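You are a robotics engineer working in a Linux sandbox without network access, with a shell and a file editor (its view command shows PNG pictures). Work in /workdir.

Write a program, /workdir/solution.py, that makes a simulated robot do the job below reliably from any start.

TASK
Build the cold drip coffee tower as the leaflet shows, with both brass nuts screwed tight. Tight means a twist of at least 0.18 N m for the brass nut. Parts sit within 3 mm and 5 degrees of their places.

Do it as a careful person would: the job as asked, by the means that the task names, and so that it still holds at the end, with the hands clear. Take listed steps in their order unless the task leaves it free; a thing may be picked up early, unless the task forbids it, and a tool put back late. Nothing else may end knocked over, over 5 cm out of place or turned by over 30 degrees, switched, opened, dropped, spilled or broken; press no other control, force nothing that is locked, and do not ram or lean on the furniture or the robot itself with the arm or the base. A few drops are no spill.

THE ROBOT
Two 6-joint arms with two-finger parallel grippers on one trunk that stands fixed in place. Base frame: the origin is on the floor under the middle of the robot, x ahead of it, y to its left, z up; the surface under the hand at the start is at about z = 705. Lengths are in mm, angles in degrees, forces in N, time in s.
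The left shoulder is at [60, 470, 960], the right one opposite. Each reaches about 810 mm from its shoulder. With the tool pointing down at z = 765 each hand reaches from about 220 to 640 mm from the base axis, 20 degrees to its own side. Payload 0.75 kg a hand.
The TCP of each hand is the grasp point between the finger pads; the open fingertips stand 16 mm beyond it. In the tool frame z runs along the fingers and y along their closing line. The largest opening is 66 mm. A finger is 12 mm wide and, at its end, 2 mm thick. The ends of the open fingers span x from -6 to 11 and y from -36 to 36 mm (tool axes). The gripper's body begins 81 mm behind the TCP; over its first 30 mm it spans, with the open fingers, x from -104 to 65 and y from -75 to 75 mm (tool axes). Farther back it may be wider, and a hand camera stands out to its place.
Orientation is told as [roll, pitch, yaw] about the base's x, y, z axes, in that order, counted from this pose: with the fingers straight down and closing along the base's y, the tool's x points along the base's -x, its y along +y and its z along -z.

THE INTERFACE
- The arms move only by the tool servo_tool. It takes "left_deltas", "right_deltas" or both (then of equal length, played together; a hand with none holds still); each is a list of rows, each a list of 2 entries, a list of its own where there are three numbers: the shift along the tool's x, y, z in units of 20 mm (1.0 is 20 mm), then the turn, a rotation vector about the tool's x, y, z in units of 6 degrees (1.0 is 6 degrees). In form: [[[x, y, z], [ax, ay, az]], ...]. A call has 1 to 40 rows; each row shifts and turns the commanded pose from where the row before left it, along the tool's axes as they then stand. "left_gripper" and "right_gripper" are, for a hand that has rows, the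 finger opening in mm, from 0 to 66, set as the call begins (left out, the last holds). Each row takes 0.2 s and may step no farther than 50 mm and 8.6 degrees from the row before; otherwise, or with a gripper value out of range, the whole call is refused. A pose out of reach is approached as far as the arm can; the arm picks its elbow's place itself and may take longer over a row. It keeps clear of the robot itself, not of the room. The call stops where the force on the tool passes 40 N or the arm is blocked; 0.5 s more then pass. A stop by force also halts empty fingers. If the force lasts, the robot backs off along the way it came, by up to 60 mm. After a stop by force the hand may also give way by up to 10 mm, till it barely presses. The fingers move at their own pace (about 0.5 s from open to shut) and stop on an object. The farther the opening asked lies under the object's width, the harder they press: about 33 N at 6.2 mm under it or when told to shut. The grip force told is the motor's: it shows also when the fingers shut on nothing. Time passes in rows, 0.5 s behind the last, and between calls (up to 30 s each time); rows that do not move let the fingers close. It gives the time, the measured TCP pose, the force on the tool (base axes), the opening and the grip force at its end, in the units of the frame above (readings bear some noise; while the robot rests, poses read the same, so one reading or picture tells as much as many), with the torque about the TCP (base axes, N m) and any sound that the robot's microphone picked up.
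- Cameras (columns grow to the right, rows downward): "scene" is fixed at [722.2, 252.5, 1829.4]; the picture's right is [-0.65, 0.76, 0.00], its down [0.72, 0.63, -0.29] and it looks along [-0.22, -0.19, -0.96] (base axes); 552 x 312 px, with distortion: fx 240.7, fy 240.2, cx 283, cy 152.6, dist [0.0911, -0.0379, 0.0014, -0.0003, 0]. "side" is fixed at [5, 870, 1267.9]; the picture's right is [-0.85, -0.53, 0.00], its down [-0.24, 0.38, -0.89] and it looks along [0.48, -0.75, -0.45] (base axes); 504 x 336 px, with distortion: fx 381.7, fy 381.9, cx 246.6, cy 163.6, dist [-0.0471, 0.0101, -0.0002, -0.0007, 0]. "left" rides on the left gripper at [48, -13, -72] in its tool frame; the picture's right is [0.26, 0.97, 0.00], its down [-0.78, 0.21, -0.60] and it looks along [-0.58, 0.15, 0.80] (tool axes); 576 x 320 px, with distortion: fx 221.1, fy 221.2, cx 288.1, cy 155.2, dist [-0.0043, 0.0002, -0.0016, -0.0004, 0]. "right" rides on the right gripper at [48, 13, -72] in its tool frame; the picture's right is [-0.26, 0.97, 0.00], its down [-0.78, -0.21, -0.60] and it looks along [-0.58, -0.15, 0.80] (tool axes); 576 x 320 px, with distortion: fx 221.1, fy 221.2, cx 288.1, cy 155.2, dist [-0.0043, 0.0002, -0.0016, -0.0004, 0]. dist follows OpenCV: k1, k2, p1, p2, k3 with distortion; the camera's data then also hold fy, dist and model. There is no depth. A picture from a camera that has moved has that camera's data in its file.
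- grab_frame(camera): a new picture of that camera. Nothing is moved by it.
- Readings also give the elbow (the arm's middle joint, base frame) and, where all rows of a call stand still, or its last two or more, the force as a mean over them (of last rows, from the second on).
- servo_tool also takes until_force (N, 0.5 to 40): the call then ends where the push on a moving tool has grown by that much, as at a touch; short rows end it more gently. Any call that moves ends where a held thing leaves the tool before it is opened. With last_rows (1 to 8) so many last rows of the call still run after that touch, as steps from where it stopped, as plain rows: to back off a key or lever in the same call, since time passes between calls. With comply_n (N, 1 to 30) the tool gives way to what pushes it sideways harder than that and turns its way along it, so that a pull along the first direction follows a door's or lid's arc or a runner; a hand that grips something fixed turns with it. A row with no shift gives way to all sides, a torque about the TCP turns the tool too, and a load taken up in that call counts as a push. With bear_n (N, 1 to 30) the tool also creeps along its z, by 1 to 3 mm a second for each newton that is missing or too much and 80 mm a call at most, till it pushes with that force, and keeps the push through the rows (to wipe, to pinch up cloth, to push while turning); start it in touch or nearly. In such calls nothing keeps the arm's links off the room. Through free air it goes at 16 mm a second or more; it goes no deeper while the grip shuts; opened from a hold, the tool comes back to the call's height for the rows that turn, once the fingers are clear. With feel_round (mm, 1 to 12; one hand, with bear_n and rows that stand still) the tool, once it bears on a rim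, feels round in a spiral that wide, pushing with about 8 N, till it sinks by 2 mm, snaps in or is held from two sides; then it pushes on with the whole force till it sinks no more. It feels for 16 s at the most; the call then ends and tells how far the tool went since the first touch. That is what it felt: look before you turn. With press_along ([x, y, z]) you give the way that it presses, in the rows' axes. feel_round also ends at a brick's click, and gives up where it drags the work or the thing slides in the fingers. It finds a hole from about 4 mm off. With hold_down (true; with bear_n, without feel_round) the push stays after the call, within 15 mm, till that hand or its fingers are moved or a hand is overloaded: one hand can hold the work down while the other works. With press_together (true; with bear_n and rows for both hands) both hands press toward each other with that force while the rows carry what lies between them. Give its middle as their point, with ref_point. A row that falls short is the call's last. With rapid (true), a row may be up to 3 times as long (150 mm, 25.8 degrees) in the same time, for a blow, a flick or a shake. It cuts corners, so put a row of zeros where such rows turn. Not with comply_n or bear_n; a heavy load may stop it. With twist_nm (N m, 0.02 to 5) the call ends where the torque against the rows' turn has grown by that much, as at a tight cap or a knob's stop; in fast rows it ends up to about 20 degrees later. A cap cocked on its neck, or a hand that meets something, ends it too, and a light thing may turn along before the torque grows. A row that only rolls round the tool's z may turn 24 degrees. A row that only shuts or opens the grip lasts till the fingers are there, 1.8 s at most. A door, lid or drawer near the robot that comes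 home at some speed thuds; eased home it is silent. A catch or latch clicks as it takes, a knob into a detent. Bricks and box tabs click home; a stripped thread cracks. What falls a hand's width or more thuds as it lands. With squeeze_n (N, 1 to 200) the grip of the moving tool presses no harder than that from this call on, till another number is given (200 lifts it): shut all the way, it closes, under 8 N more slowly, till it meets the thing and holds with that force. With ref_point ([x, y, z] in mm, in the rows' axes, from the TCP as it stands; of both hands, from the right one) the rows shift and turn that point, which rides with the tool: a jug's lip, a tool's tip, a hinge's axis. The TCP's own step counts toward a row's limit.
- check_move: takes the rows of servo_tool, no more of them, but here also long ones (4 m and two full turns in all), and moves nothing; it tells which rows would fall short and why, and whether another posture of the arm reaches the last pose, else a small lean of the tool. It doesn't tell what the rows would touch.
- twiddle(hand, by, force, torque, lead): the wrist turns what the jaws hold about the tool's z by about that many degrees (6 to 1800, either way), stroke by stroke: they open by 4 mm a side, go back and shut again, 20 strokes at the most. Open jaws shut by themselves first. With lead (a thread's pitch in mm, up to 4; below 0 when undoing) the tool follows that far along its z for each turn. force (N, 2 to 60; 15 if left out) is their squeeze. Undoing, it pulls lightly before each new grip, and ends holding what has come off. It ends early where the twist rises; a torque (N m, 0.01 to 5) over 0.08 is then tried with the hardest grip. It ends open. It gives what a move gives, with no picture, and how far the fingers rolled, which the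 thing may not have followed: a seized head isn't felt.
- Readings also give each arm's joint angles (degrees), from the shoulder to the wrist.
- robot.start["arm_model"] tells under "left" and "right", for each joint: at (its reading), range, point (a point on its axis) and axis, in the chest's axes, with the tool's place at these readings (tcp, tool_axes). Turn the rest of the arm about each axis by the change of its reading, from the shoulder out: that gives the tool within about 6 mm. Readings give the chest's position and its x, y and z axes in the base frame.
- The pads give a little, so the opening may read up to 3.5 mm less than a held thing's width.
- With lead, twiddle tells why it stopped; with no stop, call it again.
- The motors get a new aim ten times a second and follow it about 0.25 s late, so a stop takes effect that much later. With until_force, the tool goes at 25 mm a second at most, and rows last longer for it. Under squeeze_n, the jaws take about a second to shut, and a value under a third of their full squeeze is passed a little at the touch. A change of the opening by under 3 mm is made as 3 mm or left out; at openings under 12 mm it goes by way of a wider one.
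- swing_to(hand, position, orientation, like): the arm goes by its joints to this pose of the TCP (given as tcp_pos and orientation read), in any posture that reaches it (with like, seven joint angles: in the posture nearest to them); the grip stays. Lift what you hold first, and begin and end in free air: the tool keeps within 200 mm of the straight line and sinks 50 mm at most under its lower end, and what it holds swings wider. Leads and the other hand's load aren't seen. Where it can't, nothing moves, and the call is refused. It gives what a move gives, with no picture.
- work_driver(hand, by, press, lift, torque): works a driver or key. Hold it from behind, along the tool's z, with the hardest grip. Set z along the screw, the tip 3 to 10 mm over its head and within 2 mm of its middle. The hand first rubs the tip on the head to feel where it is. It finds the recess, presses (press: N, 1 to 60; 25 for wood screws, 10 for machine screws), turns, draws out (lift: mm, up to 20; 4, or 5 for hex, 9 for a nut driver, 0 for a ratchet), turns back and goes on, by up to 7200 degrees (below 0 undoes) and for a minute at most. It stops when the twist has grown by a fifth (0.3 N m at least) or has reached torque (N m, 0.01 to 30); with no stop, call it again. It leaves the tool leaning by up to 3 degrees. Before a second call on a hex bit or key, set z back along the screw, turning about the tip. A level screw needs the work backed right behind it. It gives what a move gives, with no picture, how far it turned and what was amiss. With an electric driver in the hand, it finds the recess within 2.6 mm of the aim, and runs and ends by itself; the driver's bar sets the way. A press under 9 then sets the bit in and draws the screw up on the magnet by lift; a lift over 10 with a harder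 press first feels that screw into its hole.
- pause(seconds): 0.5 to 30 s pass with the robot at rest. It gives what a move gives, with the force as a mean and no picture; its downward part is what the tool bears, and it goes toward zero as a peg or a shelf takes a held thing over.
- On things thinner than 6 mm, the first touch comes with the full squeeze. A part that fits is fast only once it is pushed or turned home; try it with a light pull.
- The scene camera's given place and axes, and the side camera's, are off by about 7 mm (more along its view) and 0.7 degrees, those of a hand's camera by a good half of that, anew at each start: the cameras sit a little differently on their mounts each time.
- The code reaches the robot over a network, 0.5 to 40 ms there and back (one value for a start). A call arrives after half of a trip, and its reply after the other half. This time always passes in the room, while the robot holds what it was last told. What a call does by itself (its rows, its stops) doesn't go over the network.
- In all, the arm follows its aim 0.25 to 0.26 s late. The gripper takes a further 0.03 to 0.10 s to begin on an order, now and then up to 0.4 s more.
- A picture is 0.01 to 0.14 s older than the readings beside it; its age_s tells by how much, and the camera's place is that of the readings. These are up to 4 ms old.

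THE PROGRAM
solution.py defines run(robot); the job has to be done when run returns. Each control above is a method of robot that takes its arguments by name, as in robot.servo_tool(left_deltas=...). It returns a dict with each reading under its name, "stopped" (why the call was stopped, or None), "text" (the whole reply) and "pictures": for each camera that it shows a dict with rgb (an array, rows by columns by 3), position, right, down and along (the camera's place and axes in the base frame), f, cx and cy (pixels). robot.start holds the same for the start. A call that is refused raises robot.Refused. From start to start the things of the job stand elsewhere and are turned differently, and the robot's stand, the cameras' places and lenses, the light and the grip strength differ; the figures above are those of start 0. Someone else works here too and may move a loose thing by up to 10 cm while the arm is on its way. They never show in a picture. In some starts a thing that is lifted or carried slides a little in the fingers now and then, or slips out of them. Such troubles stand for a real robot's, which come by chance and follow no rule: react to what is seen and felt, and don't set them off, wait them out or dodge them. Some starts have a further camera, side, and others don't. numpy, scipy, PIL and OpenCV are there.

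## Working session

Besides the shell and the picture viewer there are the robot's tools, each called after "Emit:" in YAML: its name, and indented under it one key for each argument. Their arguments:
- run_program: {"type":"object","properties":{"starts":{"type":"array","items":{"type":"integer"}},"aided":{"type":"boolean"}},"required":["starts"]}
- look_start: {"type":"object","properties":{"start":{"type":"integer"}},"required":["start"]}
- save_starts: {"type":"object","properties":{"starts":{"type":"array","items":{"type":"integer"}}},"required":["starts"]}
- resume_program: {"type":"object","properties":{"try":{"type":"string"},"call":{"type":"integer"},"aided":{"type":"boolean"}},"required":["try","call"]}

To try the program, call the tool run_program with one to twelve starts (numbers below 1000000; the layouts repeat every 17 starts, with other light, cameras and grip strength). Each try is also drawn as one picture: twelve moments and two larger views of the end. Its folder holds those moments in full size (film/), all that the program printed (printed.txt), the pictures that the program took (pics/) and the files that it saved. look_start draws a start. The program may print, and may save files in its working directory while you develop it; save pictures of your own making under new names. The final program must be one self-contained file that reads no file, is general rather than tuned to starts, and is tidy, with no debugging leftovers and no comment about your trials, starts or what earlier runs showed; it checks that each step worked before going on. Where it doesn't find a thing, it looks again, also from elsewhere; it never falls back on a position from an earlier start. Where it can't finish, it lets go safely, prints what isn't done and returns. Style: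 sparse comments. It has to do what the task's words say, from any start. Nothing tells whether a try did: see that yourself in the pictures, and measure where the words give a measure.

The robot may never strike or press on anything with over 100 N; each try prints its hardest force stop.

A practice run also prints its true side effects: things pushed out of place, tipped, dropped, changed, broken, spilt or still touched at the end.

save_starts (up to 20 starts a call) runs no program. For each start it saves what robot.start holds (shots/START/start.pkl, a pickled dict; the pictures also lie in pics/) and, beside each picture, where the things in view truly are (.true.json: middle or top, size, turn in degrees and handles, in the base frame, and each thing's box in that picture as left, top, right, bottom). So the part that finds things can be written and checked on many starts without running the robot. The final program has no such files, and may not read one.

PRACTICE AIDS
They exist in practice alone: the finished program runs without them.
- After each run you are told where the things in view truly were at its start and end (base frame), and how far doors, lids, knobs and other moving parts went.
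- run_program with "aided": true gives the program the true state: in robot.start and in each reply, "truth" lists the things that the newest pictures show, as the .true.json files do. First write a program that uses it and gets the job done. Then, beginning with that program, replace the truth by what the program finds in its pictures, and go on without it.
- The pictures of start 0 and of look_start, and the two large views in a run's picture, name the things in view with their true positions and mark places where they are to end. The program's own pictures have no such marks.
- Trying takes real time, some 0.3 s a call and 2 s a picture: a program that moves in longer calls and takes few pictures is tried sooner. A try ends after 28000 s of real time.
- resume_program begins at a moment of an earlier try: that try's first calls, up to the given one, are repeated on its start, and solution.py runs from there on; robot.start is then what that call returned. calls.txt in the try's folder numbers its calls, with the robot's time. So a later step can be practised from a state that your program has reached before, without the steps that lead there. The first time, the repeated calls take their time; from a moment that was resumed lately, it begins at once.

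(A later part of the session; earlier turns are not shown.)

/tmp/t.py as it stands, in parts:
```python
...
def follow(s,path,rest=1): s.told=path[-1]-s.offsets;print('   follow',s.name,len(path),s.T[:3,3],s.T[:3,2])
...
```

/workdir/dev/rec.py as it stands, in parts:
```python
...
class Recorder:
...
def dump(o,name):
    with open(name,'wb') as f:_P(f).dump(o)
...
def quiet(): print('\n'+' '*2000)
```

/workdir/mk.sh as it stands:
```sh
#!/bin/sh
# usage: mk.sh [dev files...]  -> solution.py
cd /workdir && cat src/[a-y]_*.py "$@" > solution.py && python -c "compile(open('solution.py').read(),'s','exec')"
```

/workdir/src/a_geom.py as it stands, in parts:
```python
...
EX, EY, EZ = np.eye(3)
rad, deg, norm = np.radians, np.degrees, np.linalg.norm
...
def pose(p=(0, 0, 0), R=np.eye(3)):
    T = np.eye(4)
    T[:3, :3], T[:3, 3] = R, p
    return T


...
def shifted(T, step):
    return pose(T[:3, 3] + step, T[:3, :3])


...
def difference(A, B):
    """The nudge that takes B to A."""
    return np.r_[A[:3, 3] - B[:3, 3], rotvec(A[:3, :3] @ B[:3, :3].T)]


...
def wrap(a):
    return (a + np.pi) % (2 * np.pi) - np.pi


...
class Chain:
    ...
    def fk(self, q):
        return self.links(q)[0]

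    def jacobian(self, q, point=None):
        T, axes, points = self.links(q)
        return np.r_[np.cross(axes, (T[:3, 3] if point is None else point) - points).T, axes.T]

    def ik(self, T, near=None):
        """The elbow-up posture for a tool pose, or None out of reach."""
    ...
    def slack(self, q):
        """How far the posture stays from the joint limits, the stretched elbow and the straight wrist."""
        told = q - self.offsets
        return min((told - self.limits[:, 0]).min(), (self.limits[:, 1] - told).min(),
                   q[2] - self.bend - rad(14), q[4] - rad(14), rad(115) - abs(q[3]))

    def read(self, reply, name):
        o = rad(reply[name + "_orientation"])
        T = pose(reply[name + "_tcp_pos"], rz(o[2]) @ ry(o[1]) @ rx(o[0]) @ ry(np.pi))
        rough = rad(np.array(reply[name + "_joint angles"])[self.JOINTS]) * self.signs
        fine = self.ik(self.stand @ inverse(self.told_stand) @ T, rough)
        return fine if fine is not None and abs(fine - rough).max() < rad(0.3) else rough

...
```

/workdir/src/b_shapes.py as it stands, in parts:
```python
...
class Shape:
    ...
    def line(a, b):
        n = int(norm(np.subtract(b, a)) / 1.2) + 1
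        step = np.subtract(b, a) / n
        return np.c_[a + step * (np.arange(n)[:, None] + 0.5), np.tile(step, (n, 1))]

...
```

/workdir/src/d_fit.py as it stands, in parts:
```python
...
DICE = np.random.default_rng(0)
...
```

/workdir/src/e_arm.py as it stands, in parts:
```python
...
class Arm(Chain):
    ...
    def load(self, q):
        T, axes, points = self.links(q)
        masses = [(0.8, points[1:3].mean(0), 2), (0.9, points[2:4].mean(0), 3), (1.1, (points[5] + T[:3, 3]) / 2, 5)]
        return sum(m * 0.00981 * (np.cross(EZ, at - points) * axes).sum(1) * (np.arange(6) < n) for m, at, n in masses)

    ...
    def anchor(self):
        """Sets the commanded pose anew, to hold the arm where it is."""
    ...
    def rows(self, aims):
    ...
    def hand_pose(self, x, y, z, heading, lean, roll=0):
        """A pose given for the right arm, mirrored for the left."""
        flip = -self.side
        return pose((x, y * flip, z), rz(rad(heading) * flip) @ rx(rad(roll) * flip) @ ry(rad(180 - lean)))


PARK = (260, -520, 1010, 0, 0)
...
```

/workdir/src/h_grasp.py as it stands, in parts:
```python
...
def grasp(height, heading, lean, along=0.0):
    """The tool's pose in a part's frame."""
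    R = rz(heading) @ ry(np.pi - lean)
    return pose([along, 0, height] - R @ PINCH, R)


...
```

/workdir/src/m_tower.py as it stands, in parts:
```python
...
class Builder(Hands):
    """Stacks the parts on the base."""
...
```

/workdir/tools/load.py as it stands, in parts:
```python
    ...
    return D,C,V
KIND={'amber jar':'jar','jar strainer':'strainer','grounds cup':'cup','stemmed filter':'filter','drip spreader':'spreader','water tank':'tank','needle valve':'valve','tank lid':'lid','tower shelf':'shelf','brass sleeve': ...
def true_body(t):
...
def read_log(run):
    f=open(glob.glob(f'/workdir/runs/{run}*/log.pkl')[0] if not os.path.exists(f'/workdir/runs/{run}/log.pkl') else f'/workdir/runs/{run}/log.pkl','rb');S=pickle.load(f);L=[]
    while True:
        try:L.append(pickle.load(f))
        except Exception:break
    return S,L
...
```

```bash
cd /workdir; grep -B42 "TROUBLE call 529" runs/028_start37/printed.txt | cut -c1-120; python - <<'E'
exec(open('tools/load.py').read())
S,L=read_log('028_start37')
print(L[527][2]['text'][-400:]); print(L[527][2]['truth'][:1])
S,L=read_log('028_start29')
print(L[464][2]['text'][-300:])
for n in range(460,470):
    name,k,r=L[n];print(n+1,name,len(k.get('right_deltas',[])),r.get('right_tcp_pos'),r.get('right_opening'),r.get('time'),[(t['centre'],t['tilt']) for t in r.get('truth',[]) if 'nut' in t['name']])
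E
```

```text
 478       twist 30.0 0.19 0.02
 479       twist 60.0 0.18 0.01
 480       twist 90.0 0.13 -0.04
 481       twist 120.0 0.18 0.01
 482       twist 150.0 0.16 -0.01
 483       twist 180.0 0.14 -0.03
 484       twist 210.0 0.12 -0.05
 485       twist 240.0 0.13 -0.04
 486       twist 270.0 0.15 -0.02
 487       twist 300.0 0.15 -0.02
 490     measured 0.76 0.56 116 [0.15 0.25 0.38]
 490     stroke 5 3.49 [-0.7  -0.94  2.09]
 493       twist 30.0 0.13 -0.04
 494       twist 60.0 0.18 0.01
 495       twist 90.0 0.16 -0.01
 496       twist 120.0 0.15 -0.02
 497       twist 150.0 0.12 -0.05
 498       twist 180.0 0.12 -0.05
 499       twist 210.0 0.15 -0.02
 500       twist 240.0 0.15 -0.02
 501       twist 270.0 0.15 -0.02
 502       twist 300.0 0.15 -0.02
 505     measured 0.76 0.58 120 [0.15 0.24 0.37]
 505     stroke 6 2.65 [-0.37  0.01  2.28]
 508       twist 30.0 0.12 -0.05
 509       twist 60.0 0.13 -0.04
 510       twist 90.0 0.16 -0.01
 511       twist 120.0 0.16 -0.01
 512       twist 150.0 0.11 -0.06
 513       twist 180.0 0.16 -0.01
 514       twist 210.0 0.14 -0.03
 515       twist 240.0 0.16 -0.01
 516       twist 270.0 0.14 -0.03
 517       twist 300.0 0.13 -0.04
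 520     measured 0.78 0.59 118 [0.15 0.24 0.38]
 520     stroke 7 1.57 [0.1  0.07 3.36]
 523       twist 30.0 0.17 0.0
 524       twist 60.0 0.2 0.03
 525       twist 90.0 0.29 0.12
 526       twist 105.0 0.18 0.01
 527       twist 135.0 -0.07 -0.24
  STOP 528 stopped in row 3 (left hand): the held thing left the tool; the commanded pose is now the measured one | hest
!! TROUBLE call 529 t 946: the left arm was stopped: stopped in row 3 (left hand): the held thing left the tool; the com
g: 51.4
right_finger_force: 0.0
right_joint angles: [-14.4, -28.7, 0.0, 126.9, -0.5, 82.1, -13.7]
right_elbow: [-28.9, -447.0, 1251.8]
left joints allow a turn about the tool's z of: [160.0, -190.0]
chest position: [-0.1, 0.1, 960.0]
chest axes: [[1.0, 0.0, 0.0], [0.0, 1.0, 0.0], [0.0, 0.0, 1.0]]
stopped in row 3 (left hand): the held thing left the tool; the commanded pose is now the measured one
[{'name': 'amber jar', 'centre': [355.0, -17.0, 757.0], 'size': [57.0, 57.0, 62.0], 'yaw': 57.0, 'tilt': 0, 'foot_top_z': [726.0, 788.0]}]
9.3, -430.0, 1250.2]
right joints allow a turn about the tool's z of: [300.0, -40.0]
chest position: [-0.1, -0.1, 959.9]
chest axes: [[1.0, 0.0, 0.0], [0.0, 1.0, 0.0], [0.0, 0.0, 1.0]]
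heard: thud
stopped in row 6 (right hand): the held thing left the tool; the commanded pose is now the measured one
461 servo_tool 6 [270.1, -273.3, 743.7] 50.9 793.6 [([241.0, -208.0, 722.0], 0), ([261.0, -262.0, 722.0], 0)]
462 servo_tool 4 [264.8, -264.5, 734.9] 50.9 795.0 [([241.0, -208.0, 722.0], 0), ([261.0, -262.0, 722.0], 0)]
463 servo_tool 8 [266.0, -263.5, 734.0] 28.1 797.9 [([241.0, -208.0, 722.0], 0), ([261.0, -262.0, 722.0], 0)]
464 servo_tool 7 [266.4, -260.2, 780.8] 28.1 799.8 [([241.0, -208.0, 722.0], 0), ([262.0, -260.0, 768.0], 0)]
465 servo_tool 28 [273.4, -249.7, 859.7] 0.0 802.6 [([241.0, -208.0, 722.0], 0), ([208.0, -276.0, 713.0], 180)]
466 swing_to 0 [273.6, -249.7, 859.6] 0.0 803.4 [([241.0, -208.0, 722.0], 0), ([208.0, -276.0, 713.0], 180)]
467 swing_to 0 [273.6, -249.7, 859.7] 0.0 804.1 [([241.0, -208.0, 722.0], 0), ([208.0, -276.0, 713.0], 180)]
468 swing_to 0 [273.6, -249.7, 859.7] 0.0 804.8 [([241.0, -208.0, 722.0], 0), ([208.0, -276.0, 713.0], 180)]
469 servo_tool 4 [273.6, -249.7, 859.7] 0.0 806.1 [([241.0, -208.0, 722.0], 0), ([208.0, -276.0, 713.0], 180)]
470 servo_tool 3 [273.6, -249.7, 859.8] 22.0 807.5 [([241.0, -208.0, 722.0], 0), ([208.0, -276.0, 713.0], 180)]
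```

```bash
cd /workdir; python - <<'E'
exec(open('tools/load.py').read())
S,L=read_log('028_start37')
for n in range(520,530):
    name,k,r=L[n];print(n+1,name,r.get('left_tcp_pos'),r.get('left_orientation'),r.get('left_opening'),r.get('left_finger_force'),r.get('left_force'),r.get('left_wrist_torque'),[(t['centre'],t['yaw']) for t in r.get('truth',[]) if ('nut' in t['name'] or 'base' in t['name']) and t['centre'][2]>800])
import re
for d in sorted(glob.glob('runs/028*')):
    T=open(d+'/printed.txt').read().split('\n')
    for i,l in enumerate(T):
        if 'tight at' in l:
            tw=[x.split() for x in T[max(0,i-9):i] if 'twist' in x];st=[x for x in T[:i] if 'stroke' in x][-1]
            print(d[-2:],st[9:],'|',' '.join(f'{float(x[2]):.0f}:{x[4]}' for x in tw[-6:]),'run %.2f'%(float(tw[-1][3])-float(tw[-1][4])),l[9:])
E
```

```text
521 servo_tool [343.4, 57.9, 940.6] [0.3, 2.2, 94.0] 44.2 0.1 [1.1, 0.3, -0.7] [0.12, 0.06, -0.16] [([345.0, 61.0, 922.0], -158.0), ([344.0, -14.0, 817.0], -91.0)]
522 servo_tool [342.7, 57.4, 940.7] [0.2, 2.3, 94.2] 28.0 33.0 [-0.2, 0.8, 0.7] [-0.04, -0.04, -0.15] [([345.0, 61.0, 922.0], -159.0), ([344.0, -14.0, 817.0], -91.0)]
523 servo_tool [342.3, 57.5, 940.4] [-0.8, 2.2, 64.7] 28.0 32.7 [1.5, -1.4, 1.1] [0.12, 0.14, 0.17] [([345.0, 61.0, 922.0], 172.0), ([344.0, -14.0, 817.0], -91.0)]
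524 servo_tool [341.8, 57.9, 940.3] [-1.6, 1.5, 34.9] 28.0 32.5 [1.0, -2.8, 1.9] [0.01, 0.09, 0.2] [([345.0, 61.0, 922.0], 142.0), ([344.0, -14.0, 817.0], -91.0)]
525 servo_tool [340.2, 58.5, 940.4] [-1.9, 0.6, 4.9] 27.8 32.9 [3.7, -8.1, 5.8] [0.41, 0.1, 0.29] [([345.0, 62.0, 922.0], 120.0), ([344.0, -13.0, 817.0], -91.0)]
526 servo_tool [342.2, 59.9, 940.3] [-1.8, -0.2, -10.4] 26.8 28.1 [-2.0, 3.2, -0.3] [-0.04, -0.08, 0.18] [([351.0, 62.0, 922.0], 118.0), ([347.0, -13.0, 817.0], -93.0)]
527 servo_tool [348.3, 66.2, 940.2] [-1.1, -0.7, -39.9] 19.3 31.1 [-1.7, 7.0, 2.7] [-0.09, -0.09, -0.07] [([360.0, 60.0, 922.0], 115.0), ([353.0, -14.0, 817.0], -96.0)]
528 servo_tool [355.3, 72.1, 941.4] [-0.2, -1.0, -67.7] 0.0 25.9 [-1.2, 2.3, -0.5] [0.02, -0.09, -0.19] [([364.0, 58.0, 922.0], 114.0), ([355.0, -16.0, 817.0], -97.0)]
529 swing_to [355.1, 72.3, 941.4] [-0.3, -1.0, -67.7] 0.0 25.4 [-2.8, 4.7, -3.3] [-0.1, -0.01, -0.04] [([364.0, 58.0, 922.0], 114.0), ([355.0, -16.0, 817.0], -97.0)]
530 swing_to [355.1, 72.2, 941.6] [-0.3, -1.0, -67.7] 0.0 25.8 [-2.2, 3.0, -3.0] [-0.09, -0.08, -0.01] [([364.0, 58.0, 922.0], 114.0), ([355.0, -16.0, 817.0], -97.0)]
27 stroke 7 0.48 [ 0.87 -0.93  3.08] | 30:0.03 60:0.02 90:-0.03 120:0.12 135:0.23 142:0.34 run 0.16 tight at 0.46
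27 stroke 7 0.68 [ 0.81 -0.06  2.23] | 120:0.04 150:0.26 157:0.27 164:0.19 171:0.17 178:0.38 run 0.16 tight at 0.69
29 stroke 7 1.03 [ 0.29 -0.16  3.05] | 300:0.03 305:0.03 30:0.04 60:0.2 67:0.21 74:0.34 run 0.13 tight at 0.96
34 stroke 7 0.49 [ 0.49 -0.83  2.42] | 30:0.02 60:-0.01 90:-0.06 120:0.16 135:0.14 150:0.31 run 0.17 tight at -0.29
34 stroke 7 0.55 [-0.21  1.21  3.12] | 30:0.03 60:0.22 67:0.25 74:0.16 89:0.16 104:0.36 run 0.12 tight at 0.02
35 stroke 7 1.2 [-0.64  0.53  1.26] | 60:0.14 75:0.28 82:0.34 89:0.27 96:0.2 103:0.37 run 0.15 tight at 0.54
35 stroke 7 0.72 [-0.72 -0.52  2.96] | 305:0.01 30:0.03 60:0.12 75:0.25 82:0.14 97:0.31 run 0.16 tight at 0.24
37 stroke 0 0.62 [-3.02 -3.79 27.52] | 30:0.28 run 0.12 tight at 0.82
37 stroke 7 1.65 [-0.4  -0.17  1.49] | 285:0.02 305:-0.04 30:-0.01 60:0.2 67:0.25 74:0.4 run 0.13 tight at 1.41
40 stroke 7 1.14 [-0.23 -0.21  2.67] | 240:-0.01 270:-0.02 300:0.0 30:0.03 60:0.24 67:0.3 run 0.13 tight at 0.69
40 stroke 7 2.0 [-1.74  0.26  2.1 ] | 300:-0.01 30:-0.01 60:-0.04 90:-0.03 120:0.05 150:0.36 run 0.17 tight at -0.53
47 stroke 7 0.93 [-0.22 -0.37  2.99] | 240:0.04 270:0.03 300:0.02 30:0.0 60:0.15 75:0.3 run 0.14 tight at 0.16
47 stroke 7 -0.35 [ 0.26 -0.18  2.77] | 300:-0.02 30:-0.05 60:0.02 90:0.18 97:0.24 104:0.36 run 0.16 tight at 0.73
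```

```bash
cd /workdir; python - <<'E'
exec(open('tools/load.py').read())
for d in sorted(glob.glob('runs/028*'))[:8]:
    T=open(d+'/printed.txt').read().split('\n');S,L=read_log(d[5:])
    for i,l in enumerate(T):
        if 'tight at' in l:
            tw=[x.split() for x in T[max(0,i-7):i] if 'twist' in x];n0,n1=int(tw[0][0]),int(tw[-1][0])+3
            n0=max(n0,n1-9);h='left' if 'left_deltas' in L[n1-4][1] else 'right';print(d[-2:],h);p0=None
            for n in range(n0-1,n1):
                name,k,r=L[n]
                if name!='servo_tool':continue
                tcp=np.array(r[h+'_tcp_pos']);N=[t for t in r['truth'] if 'nut' in t['name'] and norm(np.array(t['centre'])-tcp)<40];B=[t for t in r['truth'] if 'base' in t['name']]
                if not N or not B: continue
                if p0 is None:p0=(np.array(N[0]['centre']),N[0]['yaw']-B[0]['yaw'],r[h+'_orientation'][2],B[0]['yaw'])
                print(f"   roll {deg(wrap(rad(p0[2]-r[h+'_orientation'][2]))):5.0f} nut {deg(wrap(rad(p0[1]-N[0]['yaw']+B[0]['yaw']))):4.0f} base {p0[3]-B[0]['yaw']:3.0f} tq {r[h+'_wrist_torque'][2]:.2f} F {norm(r[h+'_force'][:2]):4.1f} op {r[h+'_opening']} ff {r[h+'_finger_force']:.0f} shift {(np.array(N[0]['centre'])-p0[0])[:2]}")
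E
```

```text
27 left
   roll     0 nut    0 base   0 tq 0.18 F  4.2 op 27.9 ff 33 shift [0. 0.]
   roll    30 nut   31 base   0 tq 0.17 F  5.9 op 27.9 ff 33 shift [0. 0.]
   roll    60 nut   61 base   0 tq 0.12 F  2.4 op 27.9 ff 33 shift [0. 0.]
   roll    90 nut   90 base   0 tq 0.27 F  9.4 op 27.9 ff 33 shift [0. 0.]
   roll   105 nut  105 base   0 tq 0.38 F  5.1 op 27.9 ff 33 shift [0. 0.]
   roll   111 nut  111 base   0 tq 0.50 F  2.7 op 27.9 ff 33 shift [0. 0.]
   roll   112 nut  111 base   0 tq 0.50 F  3.7 op 27.9 ff 33 shift [0. 0.]
   roll   112 nut  111 base   0 tq -0.30 F  1.2 op 27.9 ff 32 shift [0. 0.]
   roll   112 nut  111 base   0 tq -0.16 F  2.2 op 44.0 ff 0 shift [0. 0.]
27 right
   roll     0 nut    0 base   0 tq 0.20 F  4.1 op 28.5 ff 33 shift [0. 0.]
   roll    29 nut   17 base   0 tq 0.42 F  9.9 op 27.9 ff 30 shift [0. 0.]
   roll    36 nut   22 base   0 tq 0.43 F  6.9 op 27.9 ff 32 shift [0. 0.]
   roll    43 nut   22 base   0 tq 0.36 F  3.6 op 28.2 ff 32 shift [0. 0.]
   roll    50 nut   22 base   0 tq 0.34 F  2.9 op 27.9 ff 31 shift [0. 0.]
   roll    57 nut   22 base   0 tq 0.54 F  3.3 op 27.9 ff 32 shift [0. 0.]
   roll    58 nut   22 base   0 tq 0.48 F  9.5 op 28.2 ff 32 shift [0. 0.]
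   roll    58 nut   22 base   0 tq -0.19 F  8.4 op 28.2 ff 32 shift [0. 0.]
   roll    58 nut   22 base   0 tq -0.09 F  5.0 op 44.0 ff 0 shift [0. 0.]
29 left
   roll     0 nut    0 base   0 tq 0.17 F  6.3 op 27.7 ff 34 shift [0. 0.]
   roll    30 nut   28 base   0 tq 0.33 F  0.7 op 27.9 ff 33 shift [0. 0.]
   roll    37 nut   33 base   0 tq 0.34 F  2.3 op 27.9 ff 33 shift [0. 0.]
   roll    44 nut   37 base   0 tq 0.47 F  5.0 op 27.9 ff 34 shift [0. 0.]
   roll    45 nut   37 base   0 tq 0.37 F  4.5 op 27.9 ff 33 shift [0. 0.]
   roll    44 nut   37 base   0 tq -0.27 F  5.4 op 27.9 ff 33 shift [0. 0.]
   roll    44 nut   37 base   0 tq 0.00 F  3.4 op 44.1 ff 0 shift [0. 0.]
34 left
   roll     0 nut    0 base   0 tq 0.18 F  9.4 op 28.3 ff 33 shift [0. 0.]
   roll    30 nut   30 base   0 tq 0.15 F  1.7 op 28.3 ff 33 shift [0. 0.]
   roll    60 nut   61 base   0 tq 0.11 F  1.3 op 28.3 ff 33 shift [0. 0.]
   roll    90 nut   90 base   0 tq 0.32 F  3.2 op 28.3 ff 33 shift [0. 0.]
   roll   105 nut   96 base   0 tq 0.31 F  4.5 op 27.9 ff 32 shift [0. 0.]
   roll   119 nut  105 base   0 tq 0.48 F  3.3 op 28.1 ff 33 shift [0. 0.]
   roll   120 nut  106 base   0 tq 0.40 F  0.7 op 27.8 ff 33 shift [0. 0.]
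   roll   120 nut  106 base   0 tq -0.19 F  8.1 op 28.1 ff 33 shift [0. 0.]
   roll   120 nut  106 base   0 tq 0.01 F  0.3 op 43.9 ff 0 shift [0. 0.]
34 right
   roll     0 nut    0 base   0 tq 0.15 F  3.1 op 28.2 ff 33 shift [0. 0.]
   roll    30 nut   29 base   0 tq 0.34 F  0.6 op 28.2 ff 33 shift [0. 0.]
   roll    37 nut   34 base   0 tq 0.37 F  0.8 op 28.2 ff 33 shift [0. 0.]
   roll    44 nut   34 base   0 tq 0.28 F  0.9 op 27.8 ff 33 shift [0. 0.]
   roll    60 nut   34 base   0 tq 0.28 F  3.4 op 26.1 ff 33 shift [1. 0.]
   roll    74 nut   35 base   0 tq 0.48 F  4.4 op 22.9 ff 33 shift [4. 2.]
   roll    75 nut   36 base   0 tq 0.48 F  3.7 op 22.8 ff 33 shift [3. 2.]
   roll    75 nut   35 base   0 tq -0.18 F  3.8 op 22.8 ff 33 shift [3. 2.]
   roll    74 nut   35 base   0 tq -0.02 F  4.7 op 43.8 ff 0 shift [3. 2.]
35 left
   roll     0 nut    0 base   0 tq 0.38 F  2.2 op 27.9 ff 30 shift [0. 0.]
   roll     7 nut    4 base   0 tq 0.49 F  1.6 op 27.8 ff 30 shift [0. 0.]
   roll     9 nut    4 base   1 tq 0.32 F  9.3 op 27.9 ff 30 shift [0. 0.]
   roll    15 nut    4 base   3 tq 0.42 F  5.3 op 28.1 ff 31 shift [ 0. -1.]
   roll    16 nut    4 base   3 tq 0.34 F  2.5 op 28.1 ff 30 shift [ 0. -1.]
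   roll    23 nut    4 base   3 tq 0.35 F  5.5 op 27.9 ff 30 shift [ 0. -1.]
   roll    30 nut    4 base   3 tq 0.52 F  5.1 op 28.1 ff 30 shift [ 0. -1.]
   roll    31 nut    4 base   3 tq 0.55 F  2.9 op 28.1 ff 30 shift [ 0. -1.]
   roll    31 nut    4 base   3 tq -0.24 F  0.9 op 28.1 ff 30 shift [ 0. -1.]
   roll    30 nut    4 base   3 tq -0.10 F  2.2 op 44.1 ff 0 shift [ 0. -1.]
35 right
   roll     0 nut    0 base   0 tq 0.19 F  2.5 op 28.3 ff 30 shift [0. 0.]
   roll    30 nut   30 base   0 tq 0.28 F  4.0 op 28.3 ff 30 shift [0. 0.]
   roll    45 nut   43 base   0 tq 0.41 F  2.7 op 28.3 ff 30 shift [0. 0.]
   roll    52 nut   43 base   0 tq 0.30 F  2.4 op 28.2 ff 30 shift [0. 0.]
   roll    66 nut   49 base   0 tq 0.47 F  1.8 op 27.9 ff 30 shift [0. 0.]
   roll    67 nut   49 base   0 tq 0.48 F  2.4 op 27.9 ff 30 shift [0. 0.]
   roll    67 nut   49 base   0 tq -0.27 F 10.7 op 27.9 ff 30 shift [0. 0.]
   roll    67 nut   49 base   0 tq -0.16 F  4.4 op 43.9 ff 0 shift [0. 0.]
37 left
   roll     0 nut    0 base   0 tq 0.40 F  1.5 op 28.1 ff 33 shift [0. 0.]
   roll     1 nut    0 base   0 tq 0.39 F  1.3 op 28.1 ff 33 shift [0. 0.]
   roll     1 nut    0 base   0 tq -0.44 F  1.2 op 28.1 ff 33 shift [0. 0.]
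   roll     0 nut    0 base   0 tq -0.11 F  1.7 op 44.2 ff 0 shift [0. 0.]
37 right
   roll     0 nut    0 base   0 tq 0.13 F  3.1 op 27.8 ff 33 shift [0. 0.]
   roll    29 nut   30 base   0 tq 0.33 F  1.5 op 27.8 ff 33 shift [0. 0.]
   roll    36 nut   36 base   0 tq 0.39 F  1.1 op 27.8 ff 33 shift [0. 0.]
   roll    43 nut   40 base   0 tq 0.53 F  2.5 op 27.8 ff 33 shift [0. 0.]
   roll    44 nut   41 base   0 tq 0.44 F  3.1 op 28.0 ff 33 shift [0. 0.]
   roll    44 nut   41 base   0 tq -0.29 F  7.2 op 28.0 ff 33 shift [0. 0.]
   roll    44 nut   41 base   0 tq 0.02 F  2.7 op 44.0 ff 0 shift [0. 0.]
40 left
   roll     0 nut    0 base   0 tq -0.11 F  0.1 op 44.1 ff 0 shift [0. 0.]
   roll     0 nut    0 base   0 tq -0.11 F  0.8 op 44.1 ff 0 shift [0. 0.]
   roll    -0 nut    0 base   0 tq -0.11 F  0.3 op 28.1 ff 34 shift [0. 0.]
   roll    29 nut   29 base   0 tq 0.16 F  4.1 op 28.1 ff 33 shift [0. 0.]
   roll    59 nut   59 base   0 tq 0.38 F  2.0 op 28.1 ff 33 shift [0. 0.]
   roll    66 nut   66 base   0 tq 0.43 F  1.6 op 28.1 ff 33 shift [0. 0.]
   roll    66 nut   67 base   0 tq 0.43 F  1.7 op 28.1 ff 33 shift [0. 0.]
   roll    66 nut   67 base   0 tq -0.27 F  1.7 op 28.1 ff 33 shift [0. 0.]
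   roll    66 nut   67 base   0 tq -0.12 F  1.2 op 44.1 ff 0 shift [0. 0.]
40 right
   roll     0 nut    0 base   0 tq 0.16 F 11.4 op 28.1 ff 33 shift [0. 0.]
   roll    30 nut   29 base   0 tq 0.13 F  1.9 op 28.1 ff 33 shift [0. 0.]
   roll    60 nut   59 base   0 tq 0.14 F  6.8 op 28.1 ff 34 shift [0. 0.]
   roll    90 nut   90 base   0 tq 0.22 F  5.1 op 28.1 ff 34 shift [0. 0.]
   roll   119 nut  115 base   0 tq 0.53 F 15.0 op 28.1 ff 33 shift [0. 0.]
   roll   120 nut  115 base   0 tq 0.45 F  3.1 op 28.1 ff 33 shift [0. 0.]
   roll   120 nut  115 base   0 tq -0.27 F  4.8 op 28.1 ff 33 shift [0. 0.]
   roll   120 nut  115 base   0 tq -0.12 F  3.9 op 44.1 ff 0 shift [0. 0.]
47 left
   roll     0 nut    0 base   0 tq -0.12 F  1.5 op 44.0 ff 0 shift [0. 0.]
   roll     0 nut    0 base   0 tq -0.09 F  2.9 op 44.0 ff 0 shift [0. 0.]
   roll     0 nut    0 base   0 tq -0.01 F  5.7 op 28.0 ff 33 shift [0. 0.]
   roll    30 nut   30 base   0 tq 0.15 F  2.1 op 28.0 ff 33 shift [0. 0.]
   roll    59 nut   59 base   0 tq 0.29 F  2.4 op 28.0 ff 33 shift [0. 0.]
   roll    74 nut   74 base   0 tq 0.44 F  5.3 op 28.0 ff 33 shift [0. 0.]
   roll    75 nut   75 base   0 tq 0.41 F  1.3 op 28.0 ff 33 shift [0. 0.]
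   roll    74 nut   75 base   0 tq -0.21 F  0.8 op 28.0 ff 33 shift [0. 0.]
   roll    74 nut   75 base   0 tq -0.14 F  1.8 op 44.0 ff 0 shift [0. 0.]
47 right
   roll     0 nut    0 base   0 tq 0.11 F  5.9 op 28.2 ff 33 shift [0. 0.]
   roll    30 nut   30 base   0 tq 0.18 F  3.0 op 28.2 ff 33 shift [0. 0.]
   roll    60 nut   51 base   0 tq 0.34 F  1.4 op 28.2 ff 32 shift [0. 0.]
   roll    67 nut   51 base   0 tq 0.40 F  1.7 op 28.0 ff 32 shift [0. 0.]
   roll    73 nut   54 base   0 tq 0.52 F  8.5 op 27.8 ff 31 shift [0. 0.]
   roll    74 nut   54 base   0 tq 0.47 F  3.7 op 27.8 ff 31 shift [0. 0.]
   roll    74 nut   54 base   0 tq -0.35 F  6.7 op 27.8 ff 32 shift [0. 0.]
   roll    74 nut   54 base   0 tq -0.13 F  4.7 op 43.8 ff 0 shift [0. 0.]
```

```bash
cd /workdir; python - <<'E'
exec(open('tools/load.py').read())
for run in ('028_start34','028_start37','028_start40'):
  S,L=read_log(run);r=Recorder.__new__(Recorder);r.__dict__.update(start=S);cell=Builder(r);D=[]
  prev={a.name:None for a in cell.arms}
  for n,(name,k,r) in enumerate(L):
    if isinstance(r,str) or 'time' not in r: continue
    for a in cell.arms:
        h=a.name;q=a.read(r,h)
        if name=='servo_tool' and h+'_deltas' in k and prev[h] is not None and len(k[h+'_deltas'])>9 and r[h+'_finger_force']<1:
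            J=a.jacobian(q);J[:3]/=1000;tau=J.T@np.r_[r.get(h+'_mean force',r[h+'_force']),r[h+'_wrist_torque']]
            D.append(np.r_[tau,a.load(q),q-prev[h]])
        prev[h]=q
  D=np.array(D);print(run,len(D))
  for j in range(6):
    t,l=D[:,j],D[:,6+j];b=np.quantile(abs(l),[0,.25,.5,.75,1]);o=f'  j{j}'
    for lo,hi in zip(b,b[1:]):
        m=(abs(l)>=lo)&(abs(l)<=hi);o+=f' | load {abs(l[m]).mean():.2f}: p10 {np.quantile(t[m],.1):.2f} p90 {np.quantile(t[m],.9):.2f}'
    print(o)
E
```

```text
028_start34 95
  j0 | load 0.00: p10 -0.61 p90 1.17 | load 0.00: p10 -0.61 p90 1.17 | load 0.00: p10 -0.61 p90 1.17 | load 0.00: p10 -0.61 p90 1.17
  j1 | load 2.35: p10 -0.35 p90 -0.00 | load 4.98: p10 -1.44 p90 0.31 | load 8.37: p10 -1.28 p90 1.08 | load 10.07: p10 -1.92 p90 1.15
  j2 | load 3.24: p10 -1.59 p90 1.91 | load 4.29: p10 -2.50 p90 2.92 | load 4.48: p10 -2.20 p90 0.79 | load 4.60: p10 -2.38 p90 0.35
  j3 | load 0.02: p10 -0.17 p90 0.30 | load 0.03: p10 -0.44 p90 0.19 | load 0.26: p10 -0.26 p90 0.33 | load 0.70: p10 -0.71 p90 0.59
  j4 | load 0.03: p10 -1.36 p90 0.54 | load 0.04: p10 -1.31 p90 0.64 | load 0.23: p10 -1.62 p90 2.85 | load 0.55: p10 -1.30 p90 2.32
  j5 | load 0.00: p10 -0.12 p90 0.12 | load 0.00: p10 -0.12 p90 0.12 | load 0.00: p10 -0.12 p90 0.12 | load 0.00: p10 -0.12 p90 0.12
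028_start37 109
  j0 | load 0.00: p10 -0.69 p90 1.19 | load 0.00: p10 -0.69 p90 1.19 | load 0.00: p10 -0.69 p90 1.19 | load 0.00: p10 -0.69 p90 1.19
  j1 | load 2.29: p10 -0.37 p90 -0.09 | load 4.78: p10 -1.22 p90 0.50 | load 7.81: p10 -1.29 p90 1.10 | load 9.65: p10 -1.30 p90 1.25
  j2 | load 3.00: p10 -1.42 p90 1.88 | load 4.23: p10 -2.53 p90 3.04 | load 4.51: p10 -2.42 p90 0.84 | load 4.66: p10 -2.32 p90 3.18
  j3 | load 0.01: p10 -0.21 p90 0.40 | load 0.04: p10 -0.34 p90 0.20 | load 0.25: p10 -0.32 p90 0.28 | load 0.69: p10 -0.73 p90 0.67
  j4 | load 0.01: p10 -1.40 p90 0.19 | load 0.05: p10 -1.36 p90 1.95 | load 0.26: p10 -1.59 p90 2.81 | load 0.54: p10 -1.25 p90 2.45
  j5 | load 0.00: p10 -0.12 p90 0.13 | load 0.00: p10 -0.12 p90 0.13 | load 0.00: p10 -0.12 p90 0.13 | load 0.00: p10 -0.12 p90 0.13
028_start40 96
  j0 | load 0.00: p10 -0.59 p90 1.35 | load 0.00: p10 -0.59 p90 1.35 | load 0.00: p10 -0.59 p90 1.35 | load 0.00: p10 -0.59 p90 1.35
  j1 | load 2.37: p10 -0.42 p90 0.26 | load 5.02: p10 -1.40 p90 0.33 | load 8.36: p10 -1.71 p90 1.21 | load 10.65: p10 -1.82 p90 1.80
  j2 | load 3.33: p10 -2.40 p90 1.87 | load 4.31: p10 -1.93 p90 3.41 | load 4.53: p10 -2.63 p90 2.71 | load 4.63: p10 -2.53 p90 2.73
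  j3 | load 0.01: p10 -0.38 p90 0.14 | load 0.05: p10 -0.07 p90 0.25 | load 0.24: p10 -0.28 p90 0.35 | load 0.66: p10 -0.76 p90 0.54
  j4 | load 0.01: p10 -1.28 p90 1.84 | load 0.04: p10 -1.44 p90 0.76 | load 0.19: p10 -1.47 p90 3.62 | load 0.46: p10 -1.59 p90 2.89
  j5 | load 0.00: p10 -0.13 p90 0.13 | load 0.00: p10 -0.13 p90 0.13 | load 0.00: p10 -0.13 p90 0.13 | load 0.00: p10 -0.13 p90 0.13
```

```bash
cd /workdir; cat > tools/seat.py <<'E'
exec(open('tools/load.py').read())
import re
FIN={'jar':[757],'strainer':[789],'shelf':[815,909],'cup':[836],'filter':[857],'spreader':[869],'sleeve':[862],'nut':[929],'tank':[937],'valve':[946],'lid':[975]}
for d in sorted(glob.glob(f'runs/{sys.argv[1]}*')):
    T=open(d+'/printed.txt').read().split('\n');S,L=read_log(d[5:]);o=[];cur=None
    for l in T:
        m=re.match(r'\s*(\d+)\s+(\w+) plan',l)
        if m:cur=m[2];o.append('\n   '+cur[:4]);side=l.split()[4]
        m=re.match(r'\s*(\d+)\s+(off seat|placed \w+) \[(.*?)\]',l)
        if m:
            n=int(m[1]);z=float(m[3].split()[2]);r=[x[2] for x in L[:n] if 'time' in x[2]][-1];tcp=np.array(r[side+'_tcp_pos'])
            c=[t for x in L[n-2:n] for t in x[2].get('truth',[]) if KIND.get(t['name'])==cur]
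            if c and z<8:
                t=min(c,key=lambda t:norm(t['centre']-tcp));o.append(f"{'P' if 'pl' in m[2] else ''}{z:.1f}/{min((t['centre'][2]-f for f in FIN[cur]),key=abs):.0f}/F{r[side+'_force'][2]:.0f}")
    print(d,' '.join(x for x in ' '.join(o).split('\n') if len(x)>int(sys.argv[2])).replace('    ','\n   '))
E
python tools/seat.py 028 48 | cut -c1-260
```

```text
runs/028_start27    spre 3.4/3/F6 3.2/3/F6 3.5/3/F11 0.7/3/F15 P0.1/1/F-5 
runs/028_start29    filt 1.6/0/F5 1.6/0/F6 1.8/0/F8 2.2/0/F0 1.9/0/F-0 1.2/0/F4 P0.9/0/F-6
    spre 1.9/2/F6 1.6/2/F9 2.1/2/F11 1.6/2/F13 2.6/2/F1 2.3/2/F1 3.0/3/F8 -0.2/3/F11 P-0.3/1/F-6 
runs/028_start34    spre 2.3/2/F5 2.3/2/F8 2.2/2/F10 1.9/2/F12 2.0/2/F1 2.6/3/F1 1.9/2/F6 1.8/2/F8 1.7/2/F11 2.5/2/F13 1.6/2/F-2 0.2/2/F0 P0.3/1/F-5 
runs/028_start35    spre 2.7/3/F4 2.6/3/F7 2.3/2/F8 1.9/2/F12 2.3/2/F0 3.0/3/F1 2.6/3/F4 2.5/3/F6 2.5/2/F9 2.4/2/F14 3.0/3/F1 2.7/3/F0 2.7/3/F6 2.5/3/F6 2.4/3/F8 2.5/3/F11 2.4/3/F-1 1.8/3/F0 2.9/3/F6 1.8/3/F8 2.4/3/F11 2.7/3/F12 2.2/3/F0 2.7/3/F0 2.8/3/F5 2.7/
    shel 6.0/6/F5 5.2/5/F14 5.4/5/F20 3.8/4/F4 1.0/1/F1 P0.2/0/F-6
    lid 2.9/4/F7 2.9/4/F10 2.5/4/F11 2.9/4/F14 2.0/4/F1 1.4/4/F-1 P0.0/0/F-6
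runs/028_start37    tank 6.6/5/F-1 1.9/1/F5 1.9/1/F8 1.9/1/F9 2.1/1/F0 2.4/1/F0 5.7/5/F-3 1.7/1/F4 1.5/1/F5 1.5/1/F7 1.7/1/F-2 1.2/0/F-2 P0.9/0/F-6
    lid 2.7/4/F6 2.3/4/F10 2.1/4/F12 2.0/4/F12 2.5/4/F0 2.4/4/F2 2.9/4/F6 1.0/4/F9 P-0.6/0/F-5
runs/028_start38    stra 2.9/3/F6 2.8/3/F10 2.7/3/F15 2.7/3/F19 3.5/3/F1 3.1/3/F2 2.8/3/F6 2.7/3/F10 2.5/3/F15 2.5/3/F16 2.9/3/F1 2.9/3/F-1 2.9/3/F5 2.8/3/F9 2.6/3/F14 2.6/3/F17 2.9/3/F0 3.0/3/F1 2.9/3/F6 2.7/3/F10 2.7/3/F14 2.6/3/F17 3.4/3/F-1 2.8/3/F1 2.5/3/
runs/028_start40 
runs/028_start47    filt 1.9/0/F3 1.6/0/F5 1.5/0/F8 1.4/0/F-2 P-0.6/0/F-6
    spre 3.0/3/F7 2.9/3/F8 1.5/3/F12 1.1/3/F13 P0.1/1/F-6 
```

```bash
cd /workdir; grep -B6 "TROUBLE call 450" runs/028_start38/printed.txt | cut -c1-140; grep -h "at grasp" runs/028*/printed.txt | awk '{gsub(/[\[\]]/," "); d=sqrt($4*$4+$5*$5+$6*$6); if (d>2) print}' | head -20; grep -l check_move dev/*.py; python - <<'E'
exec(open('tools/load.py').read())
S,L=read_log('028_start38')
for n in range(441,450):
    name,k,r=L[n];print(n+1,name,r.get('left_tcp_pos'),r.get('left_orientation'),r.get('left_force'),r.get('left_joint angles'),r['text'].split('chest axes')[-1][55:400])
for f in sorted(glob.glob('runs/*/log.pkl')):
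    if '028' in f: continue
    try: S,L=read_log(f.split('/')[1])
    except Exception as e: continue
    c=[x for x in L if isinstance(x,tuple) and x[0]=='check_move']
    if c:
        print(f,len(c))
        for x in c[:1]+c[-2:]:print(x[1],{k:v for k,v in x[2].items()})
E
```

```text
 437     placed True [ 0.54  0.24 -0.18] [ 0.14 -0.63 -0.  ]
== checkpoint 5 call 439 t 720 cpu 84
 439   spreader plan 12.27 left [220.42 425.99 720.11] 20.8 [-3.79  0.   22.7 ] 42.0
 443     refit spreader [ 1.04 -0.56  0.08] 0.68 138
 449     at grasp [ 8.86 -3.78 15.1 ]
 450     opening 0.0
!! TROUBLE call 450 t 742: the fingers missed the spreader @ install > lay > fetch > pick
 449     at grasp   8.86 -3.78 15.1  
 474     at grasp   8.23 -1.53 16.86 
 499     at grasp  12.57 -5.91 21.17 
 524     at grasp  16.47 -7.36 41.91 
 549     at grasp   7.23 -2.75 19.3  
 574     at grasp  13.25 -7.42 46.51 
dev/probe_lib.py
dev/q3.py
442 servo_tool [252.4, 411.7, 788.2] [-7.0, -20.5, 165.5] [1.6, -0.7, 3.7] [21.3, 13.6, 0.0, 137.7, -5.9, 49.9, -169.8] 
443 grab_frame None None None None 
444 servo_tool [230.3, 420.4, 748.4] [-6.7, -20.7, 165.1] [1.6, -2.3, 3.5] [21.2, 20.4, 0.0, 142.5, -7.2, 38.6, -168.6] 
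445 servo_tool [230.4, 421.3, 748.1] [-6.7, -20.7, 165.3] [1.4, -1.8, 3.1] [21.0, 20.4, 0.0, 142.5, -7.2, 38.6, -168.6] 
446 servo_tool [229.2, 422.5, 758.2] [-7.0, -21.9, 165.5] [-2.0, -0.8, -5.4] [20.9, 18.6, 0.0, 142.1, -6.8, 41.9, -169.1] 
447 servo_tool [231.6, 421.1, 749.0] [-6.6, -20.7, 165.2] [2.0, -1.2, 3.7] [20.8, 20.4, 0.0, 142.2, -7.1, 38.9, -168.9] 
448 servo_tool [228.9, 422.8, 758.4] [-7.0, -21.9, 165.6] [-2.4, -0.3, -5.4] [20.8, 18.5, 0.0, 142.2, -6.8, 42.0, -169.0] 
449 servo_tool [230.7, 421.5, 748.6] [-6.6, -20.7, 165.3] [3.1, -0.4, 3.7] [20.8, 20.3, 0.0, 142.4, -7.0, 38.7, -168.8] 
450 servo_tool [229.5, 421.6, 748.1] [-6.6, -20.9, 165.3] [1.2, -1.0, 2.0] [20.8, 20.5, 0.0, 142.5, -7.0, 38.6, -168.8] 
runs/015_start0/log.pkl 8
{'right_deltas': [[[5.609915385113386, 11.06075258526392, 0.6142795367847842], [-0.08390110866342283, 0.3236134835838694, -0.000703016494014671]], [[1.702259050814821e-15, 0.0, 13.9], [0.0, 0.0, 0.0]]]} {'stopped': None, 'text': "right hand would fall short: row 2 (row 2: the arm would meet the robot's body; short by 132.0 mm and 0.0 degrees; no clear posture reaches the last pose from here)", 'right hand would fall short': "row 2 (row 2: the arm would meet the robot's body; short by 132.0 mm and 0.0 degrees; no clear posture reaches the last pose from here)", 'pictures': {}}
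{'right_deltas': [[[2.6108853353986636, 21.06103401269474, 0.6280684123846013], [-0.08390110866342283, 0.3236134835838694, -0.000703016494014671]], [[1.702259050814821e-15, 0.0, 13.9], [0.0, 0.0, 0.0]]]} {'stopped': None, 'text': "right hand would fall short: row 2 (row 2: the arm would meet the robot's body; short by 44.0 mm and 0.0 degrees; no clear posture reaches the last pose from here; it does with the tool turned by [-21.0, 21.0, 0.0] degrees about the base axes)", 'right hand would fall short': "row 2 (row 2: the arm would meet the robot's body; short by 44.0 mm and 0.0 degrees; no clear posture reaches the last pose from here; it does with the tool turned by [-21.0, 21.0, 0.0] degrees about the base axes)", 'pictures': {}}
{'right_deltas': [[[1.1113703105413026, 26.06117472641015, 0.6349628501845098], [-0.08390110866342283, 0.3236134835838694, -0.000703016494014671]], [[1.702259050814821e-15, 0.0, 13.9], [0.0, 0.0, 0.0]]]} {'stopped': None, 'text': "right hand would fall short: row 2 (row 2: the arm would meet the robot's body; short by 29.0 mm and 0.0 degrees; no clear posture reaches the last pose from here; it does with the tool turned by [-11.0, 11.0, 0.0] degrees about the base axes)", 'right hand would fall short': "row 2 (row 2: the arm would meet the robot's body; short by 29.0 mm and 0.0 degrees; no clear posture reaches the last pose from here; it does with the tool turned by [-11.0, 11.0, 0.0] degrees about the base axes)", 'pictures': {}}
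```

```bash
cd /workdir; cat > dev/c1.py <<'E'
import re
def run(robot):
    robot=ROBOT[0]=Recorder(robot);cell=Builder(robot);out=[]
    for a in cell.arms:
        a.anchor();a.line(shifted(a.T,(1010-a.T[2,3])*EZ),25);a.follow([a.ik(a.hand_pose(*PARK))])
    for a in cell.arms:
        a.anchor();n=0
        while n<220:
            G=grasp(0,DICE.uniform(-np.pi,np.pi),rad(DICE.uniform(-25,55)))
            T=pose((DICE.uniform(150,200),a.side*DICE.uniform(-50,640),DICE.uniform(715,790)))@G;T0=shifted(T,[170,0,0])
            qs=[a.ik(shifted(T,[d,0,0])) for d in (170,110,50,0)]
            if any(q is None or a.slack(q)<0 for q in qs[:3]) or qs[3] is None or abs(np.diff(qs,axis=0)).max()>1: continue
            aim=a.aim;rows=[];q0=a.ik(aim);up=a.ik(shifted(T0,150*EZ))
            if up is None or a.slack(up)<0 or abs(up-qs[0]).max()>1: continue
            for P in [a.fk(q0+(up-q0)*k) for k in np.linspace(0,1,7)[1:]]+[T0,T]:
                x=difference(P,aim);b=aim[:3,:3].T;rows.append([(b@x[:3]/20).tolist(),(b@deg(x[3:])/6).tolist()]);aim=P
            try:r=robot.check_move(**{a.name+'_deltas':rows})
            except robot.Refused as e: print(e);n+=1;continue
            out.append((a.name,T,r['text']));n+=1
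    pickle.dump(out,open('out.pkl','wb'));quiet()
E
./mk.sh dev/rec.py dev/c1.py
```

```text
(no output)
```

Emit:
run_program:
  starts: [38]

```text
start 38: the program ran to its end; ended at 14 s after 448 calls; force stops 0; side effects: none; picture: runs/029_start38/film.png
truly, at the start (base frame, mm): amber jar middle [525.0, 240.0, 745.0], turned 107.0 degrees; jar strainer middle [307.0, 481.0, 722.0], turned 101.0 degrees; grounds cup middle [496.0, 377.0, 746.0], turned 59.0 degrees; stemmed filter middle [422.0, 415.0, 747.0], turned -177.0 degrees; drip spreader middle [221.0, 427.0, 720.0], turned 9.0 degrees; water tank middle [400.0, 192.0, 742.0], turned -151.0 degrees; needle valve middle [268.0, -185.0, 764.0], turned -81.0 degrees; tank lid middle [220.0, -252.0, 718.0], turned -167.0 degrees; tower shelf middle [539.0, -185.0, 719.0], turned 124.0 degrees; brass sleeve middle [351.0, -162.0, 756.0], turned -81.0 degrees; tower shelf middle [441.0, -233.0, 719.0], turned -81.0 degrees; brass sleeve middle [369.0, -275.0, 756.0], turned -81.0 degrees; brass nut middle [317.0, -268.0, 722.0], turned 27.0 degrees; brass nut middle [348.0, -411.0, 713.0], turned 178.0 degrees; drip tower base middle [422.0, 40.0, 817.0], turned -90.0 degrees; tower parts board middle [404.0, -239.0, 719.0], turned -81.0 degrees
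truly, at the end (base frame, mm): amber jar middle [525.0, 240.0, 745.0], turned 107.0 degrees; jar strainer middle [307.0, 481.0, 722.0], turned 101.0 degrees; grounds cup middle [496.0, 377.0, 746.0], turned 59.0 degrees; stemmed filter middle [422.0, 415.0, 747.0], turned -177.0 degrees; drip spreader middle [221.0, 427.0, 720.0], turned 9.0 degrees; water tank middle [400.0, 192.0, 742.0], turned -151.0 degrees; needle valve middle [268.0, -185.0, 764.0], turned -81.0 degrees; tank lid middle [220.0, -252.0, 718.0], turned -167.0 degrees; tower shelf middle [539.0, -185.0, 719.0], turned 124.0 degrees; brass sleeve middle [351.0, -162.0, 756.0], turned -81.0 degrees; tower shelf middle [441.0, -233.0, 719.0], turned -81.0 degrees; brass sleeve middle [369.0, -275.0, 756.0], turned -81.0 degrees; brass nut middle [317.0, -268.0, 722.0], turned 27.0 degrees; brass nut middle [348.0, -411.0, 713.0], turned 178.0 degrees; teal gym shorts middle [320.0, -633.0, 740.0], its own corners (two of the hem, then the upper outer ends) [[369.0, -644.0, 706.0], [364.0, -527.0, 706.0], [253.0, -514.0, 710.0], [230.0, -662.0, 707.0]], the middle of its top edge [299.0, -556.0, 706.0], 18% lying open; coffee mill crank middle [540.0, -687.0, 903.0], turned to 0.0 degrees (shut 0.0, open 360.0)
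truly, parts that move: coffee mill crank turns from 0 (shut) to 360 (open) degrees: 0 at the start, 0 to 0 on the way, 0 at the end
```

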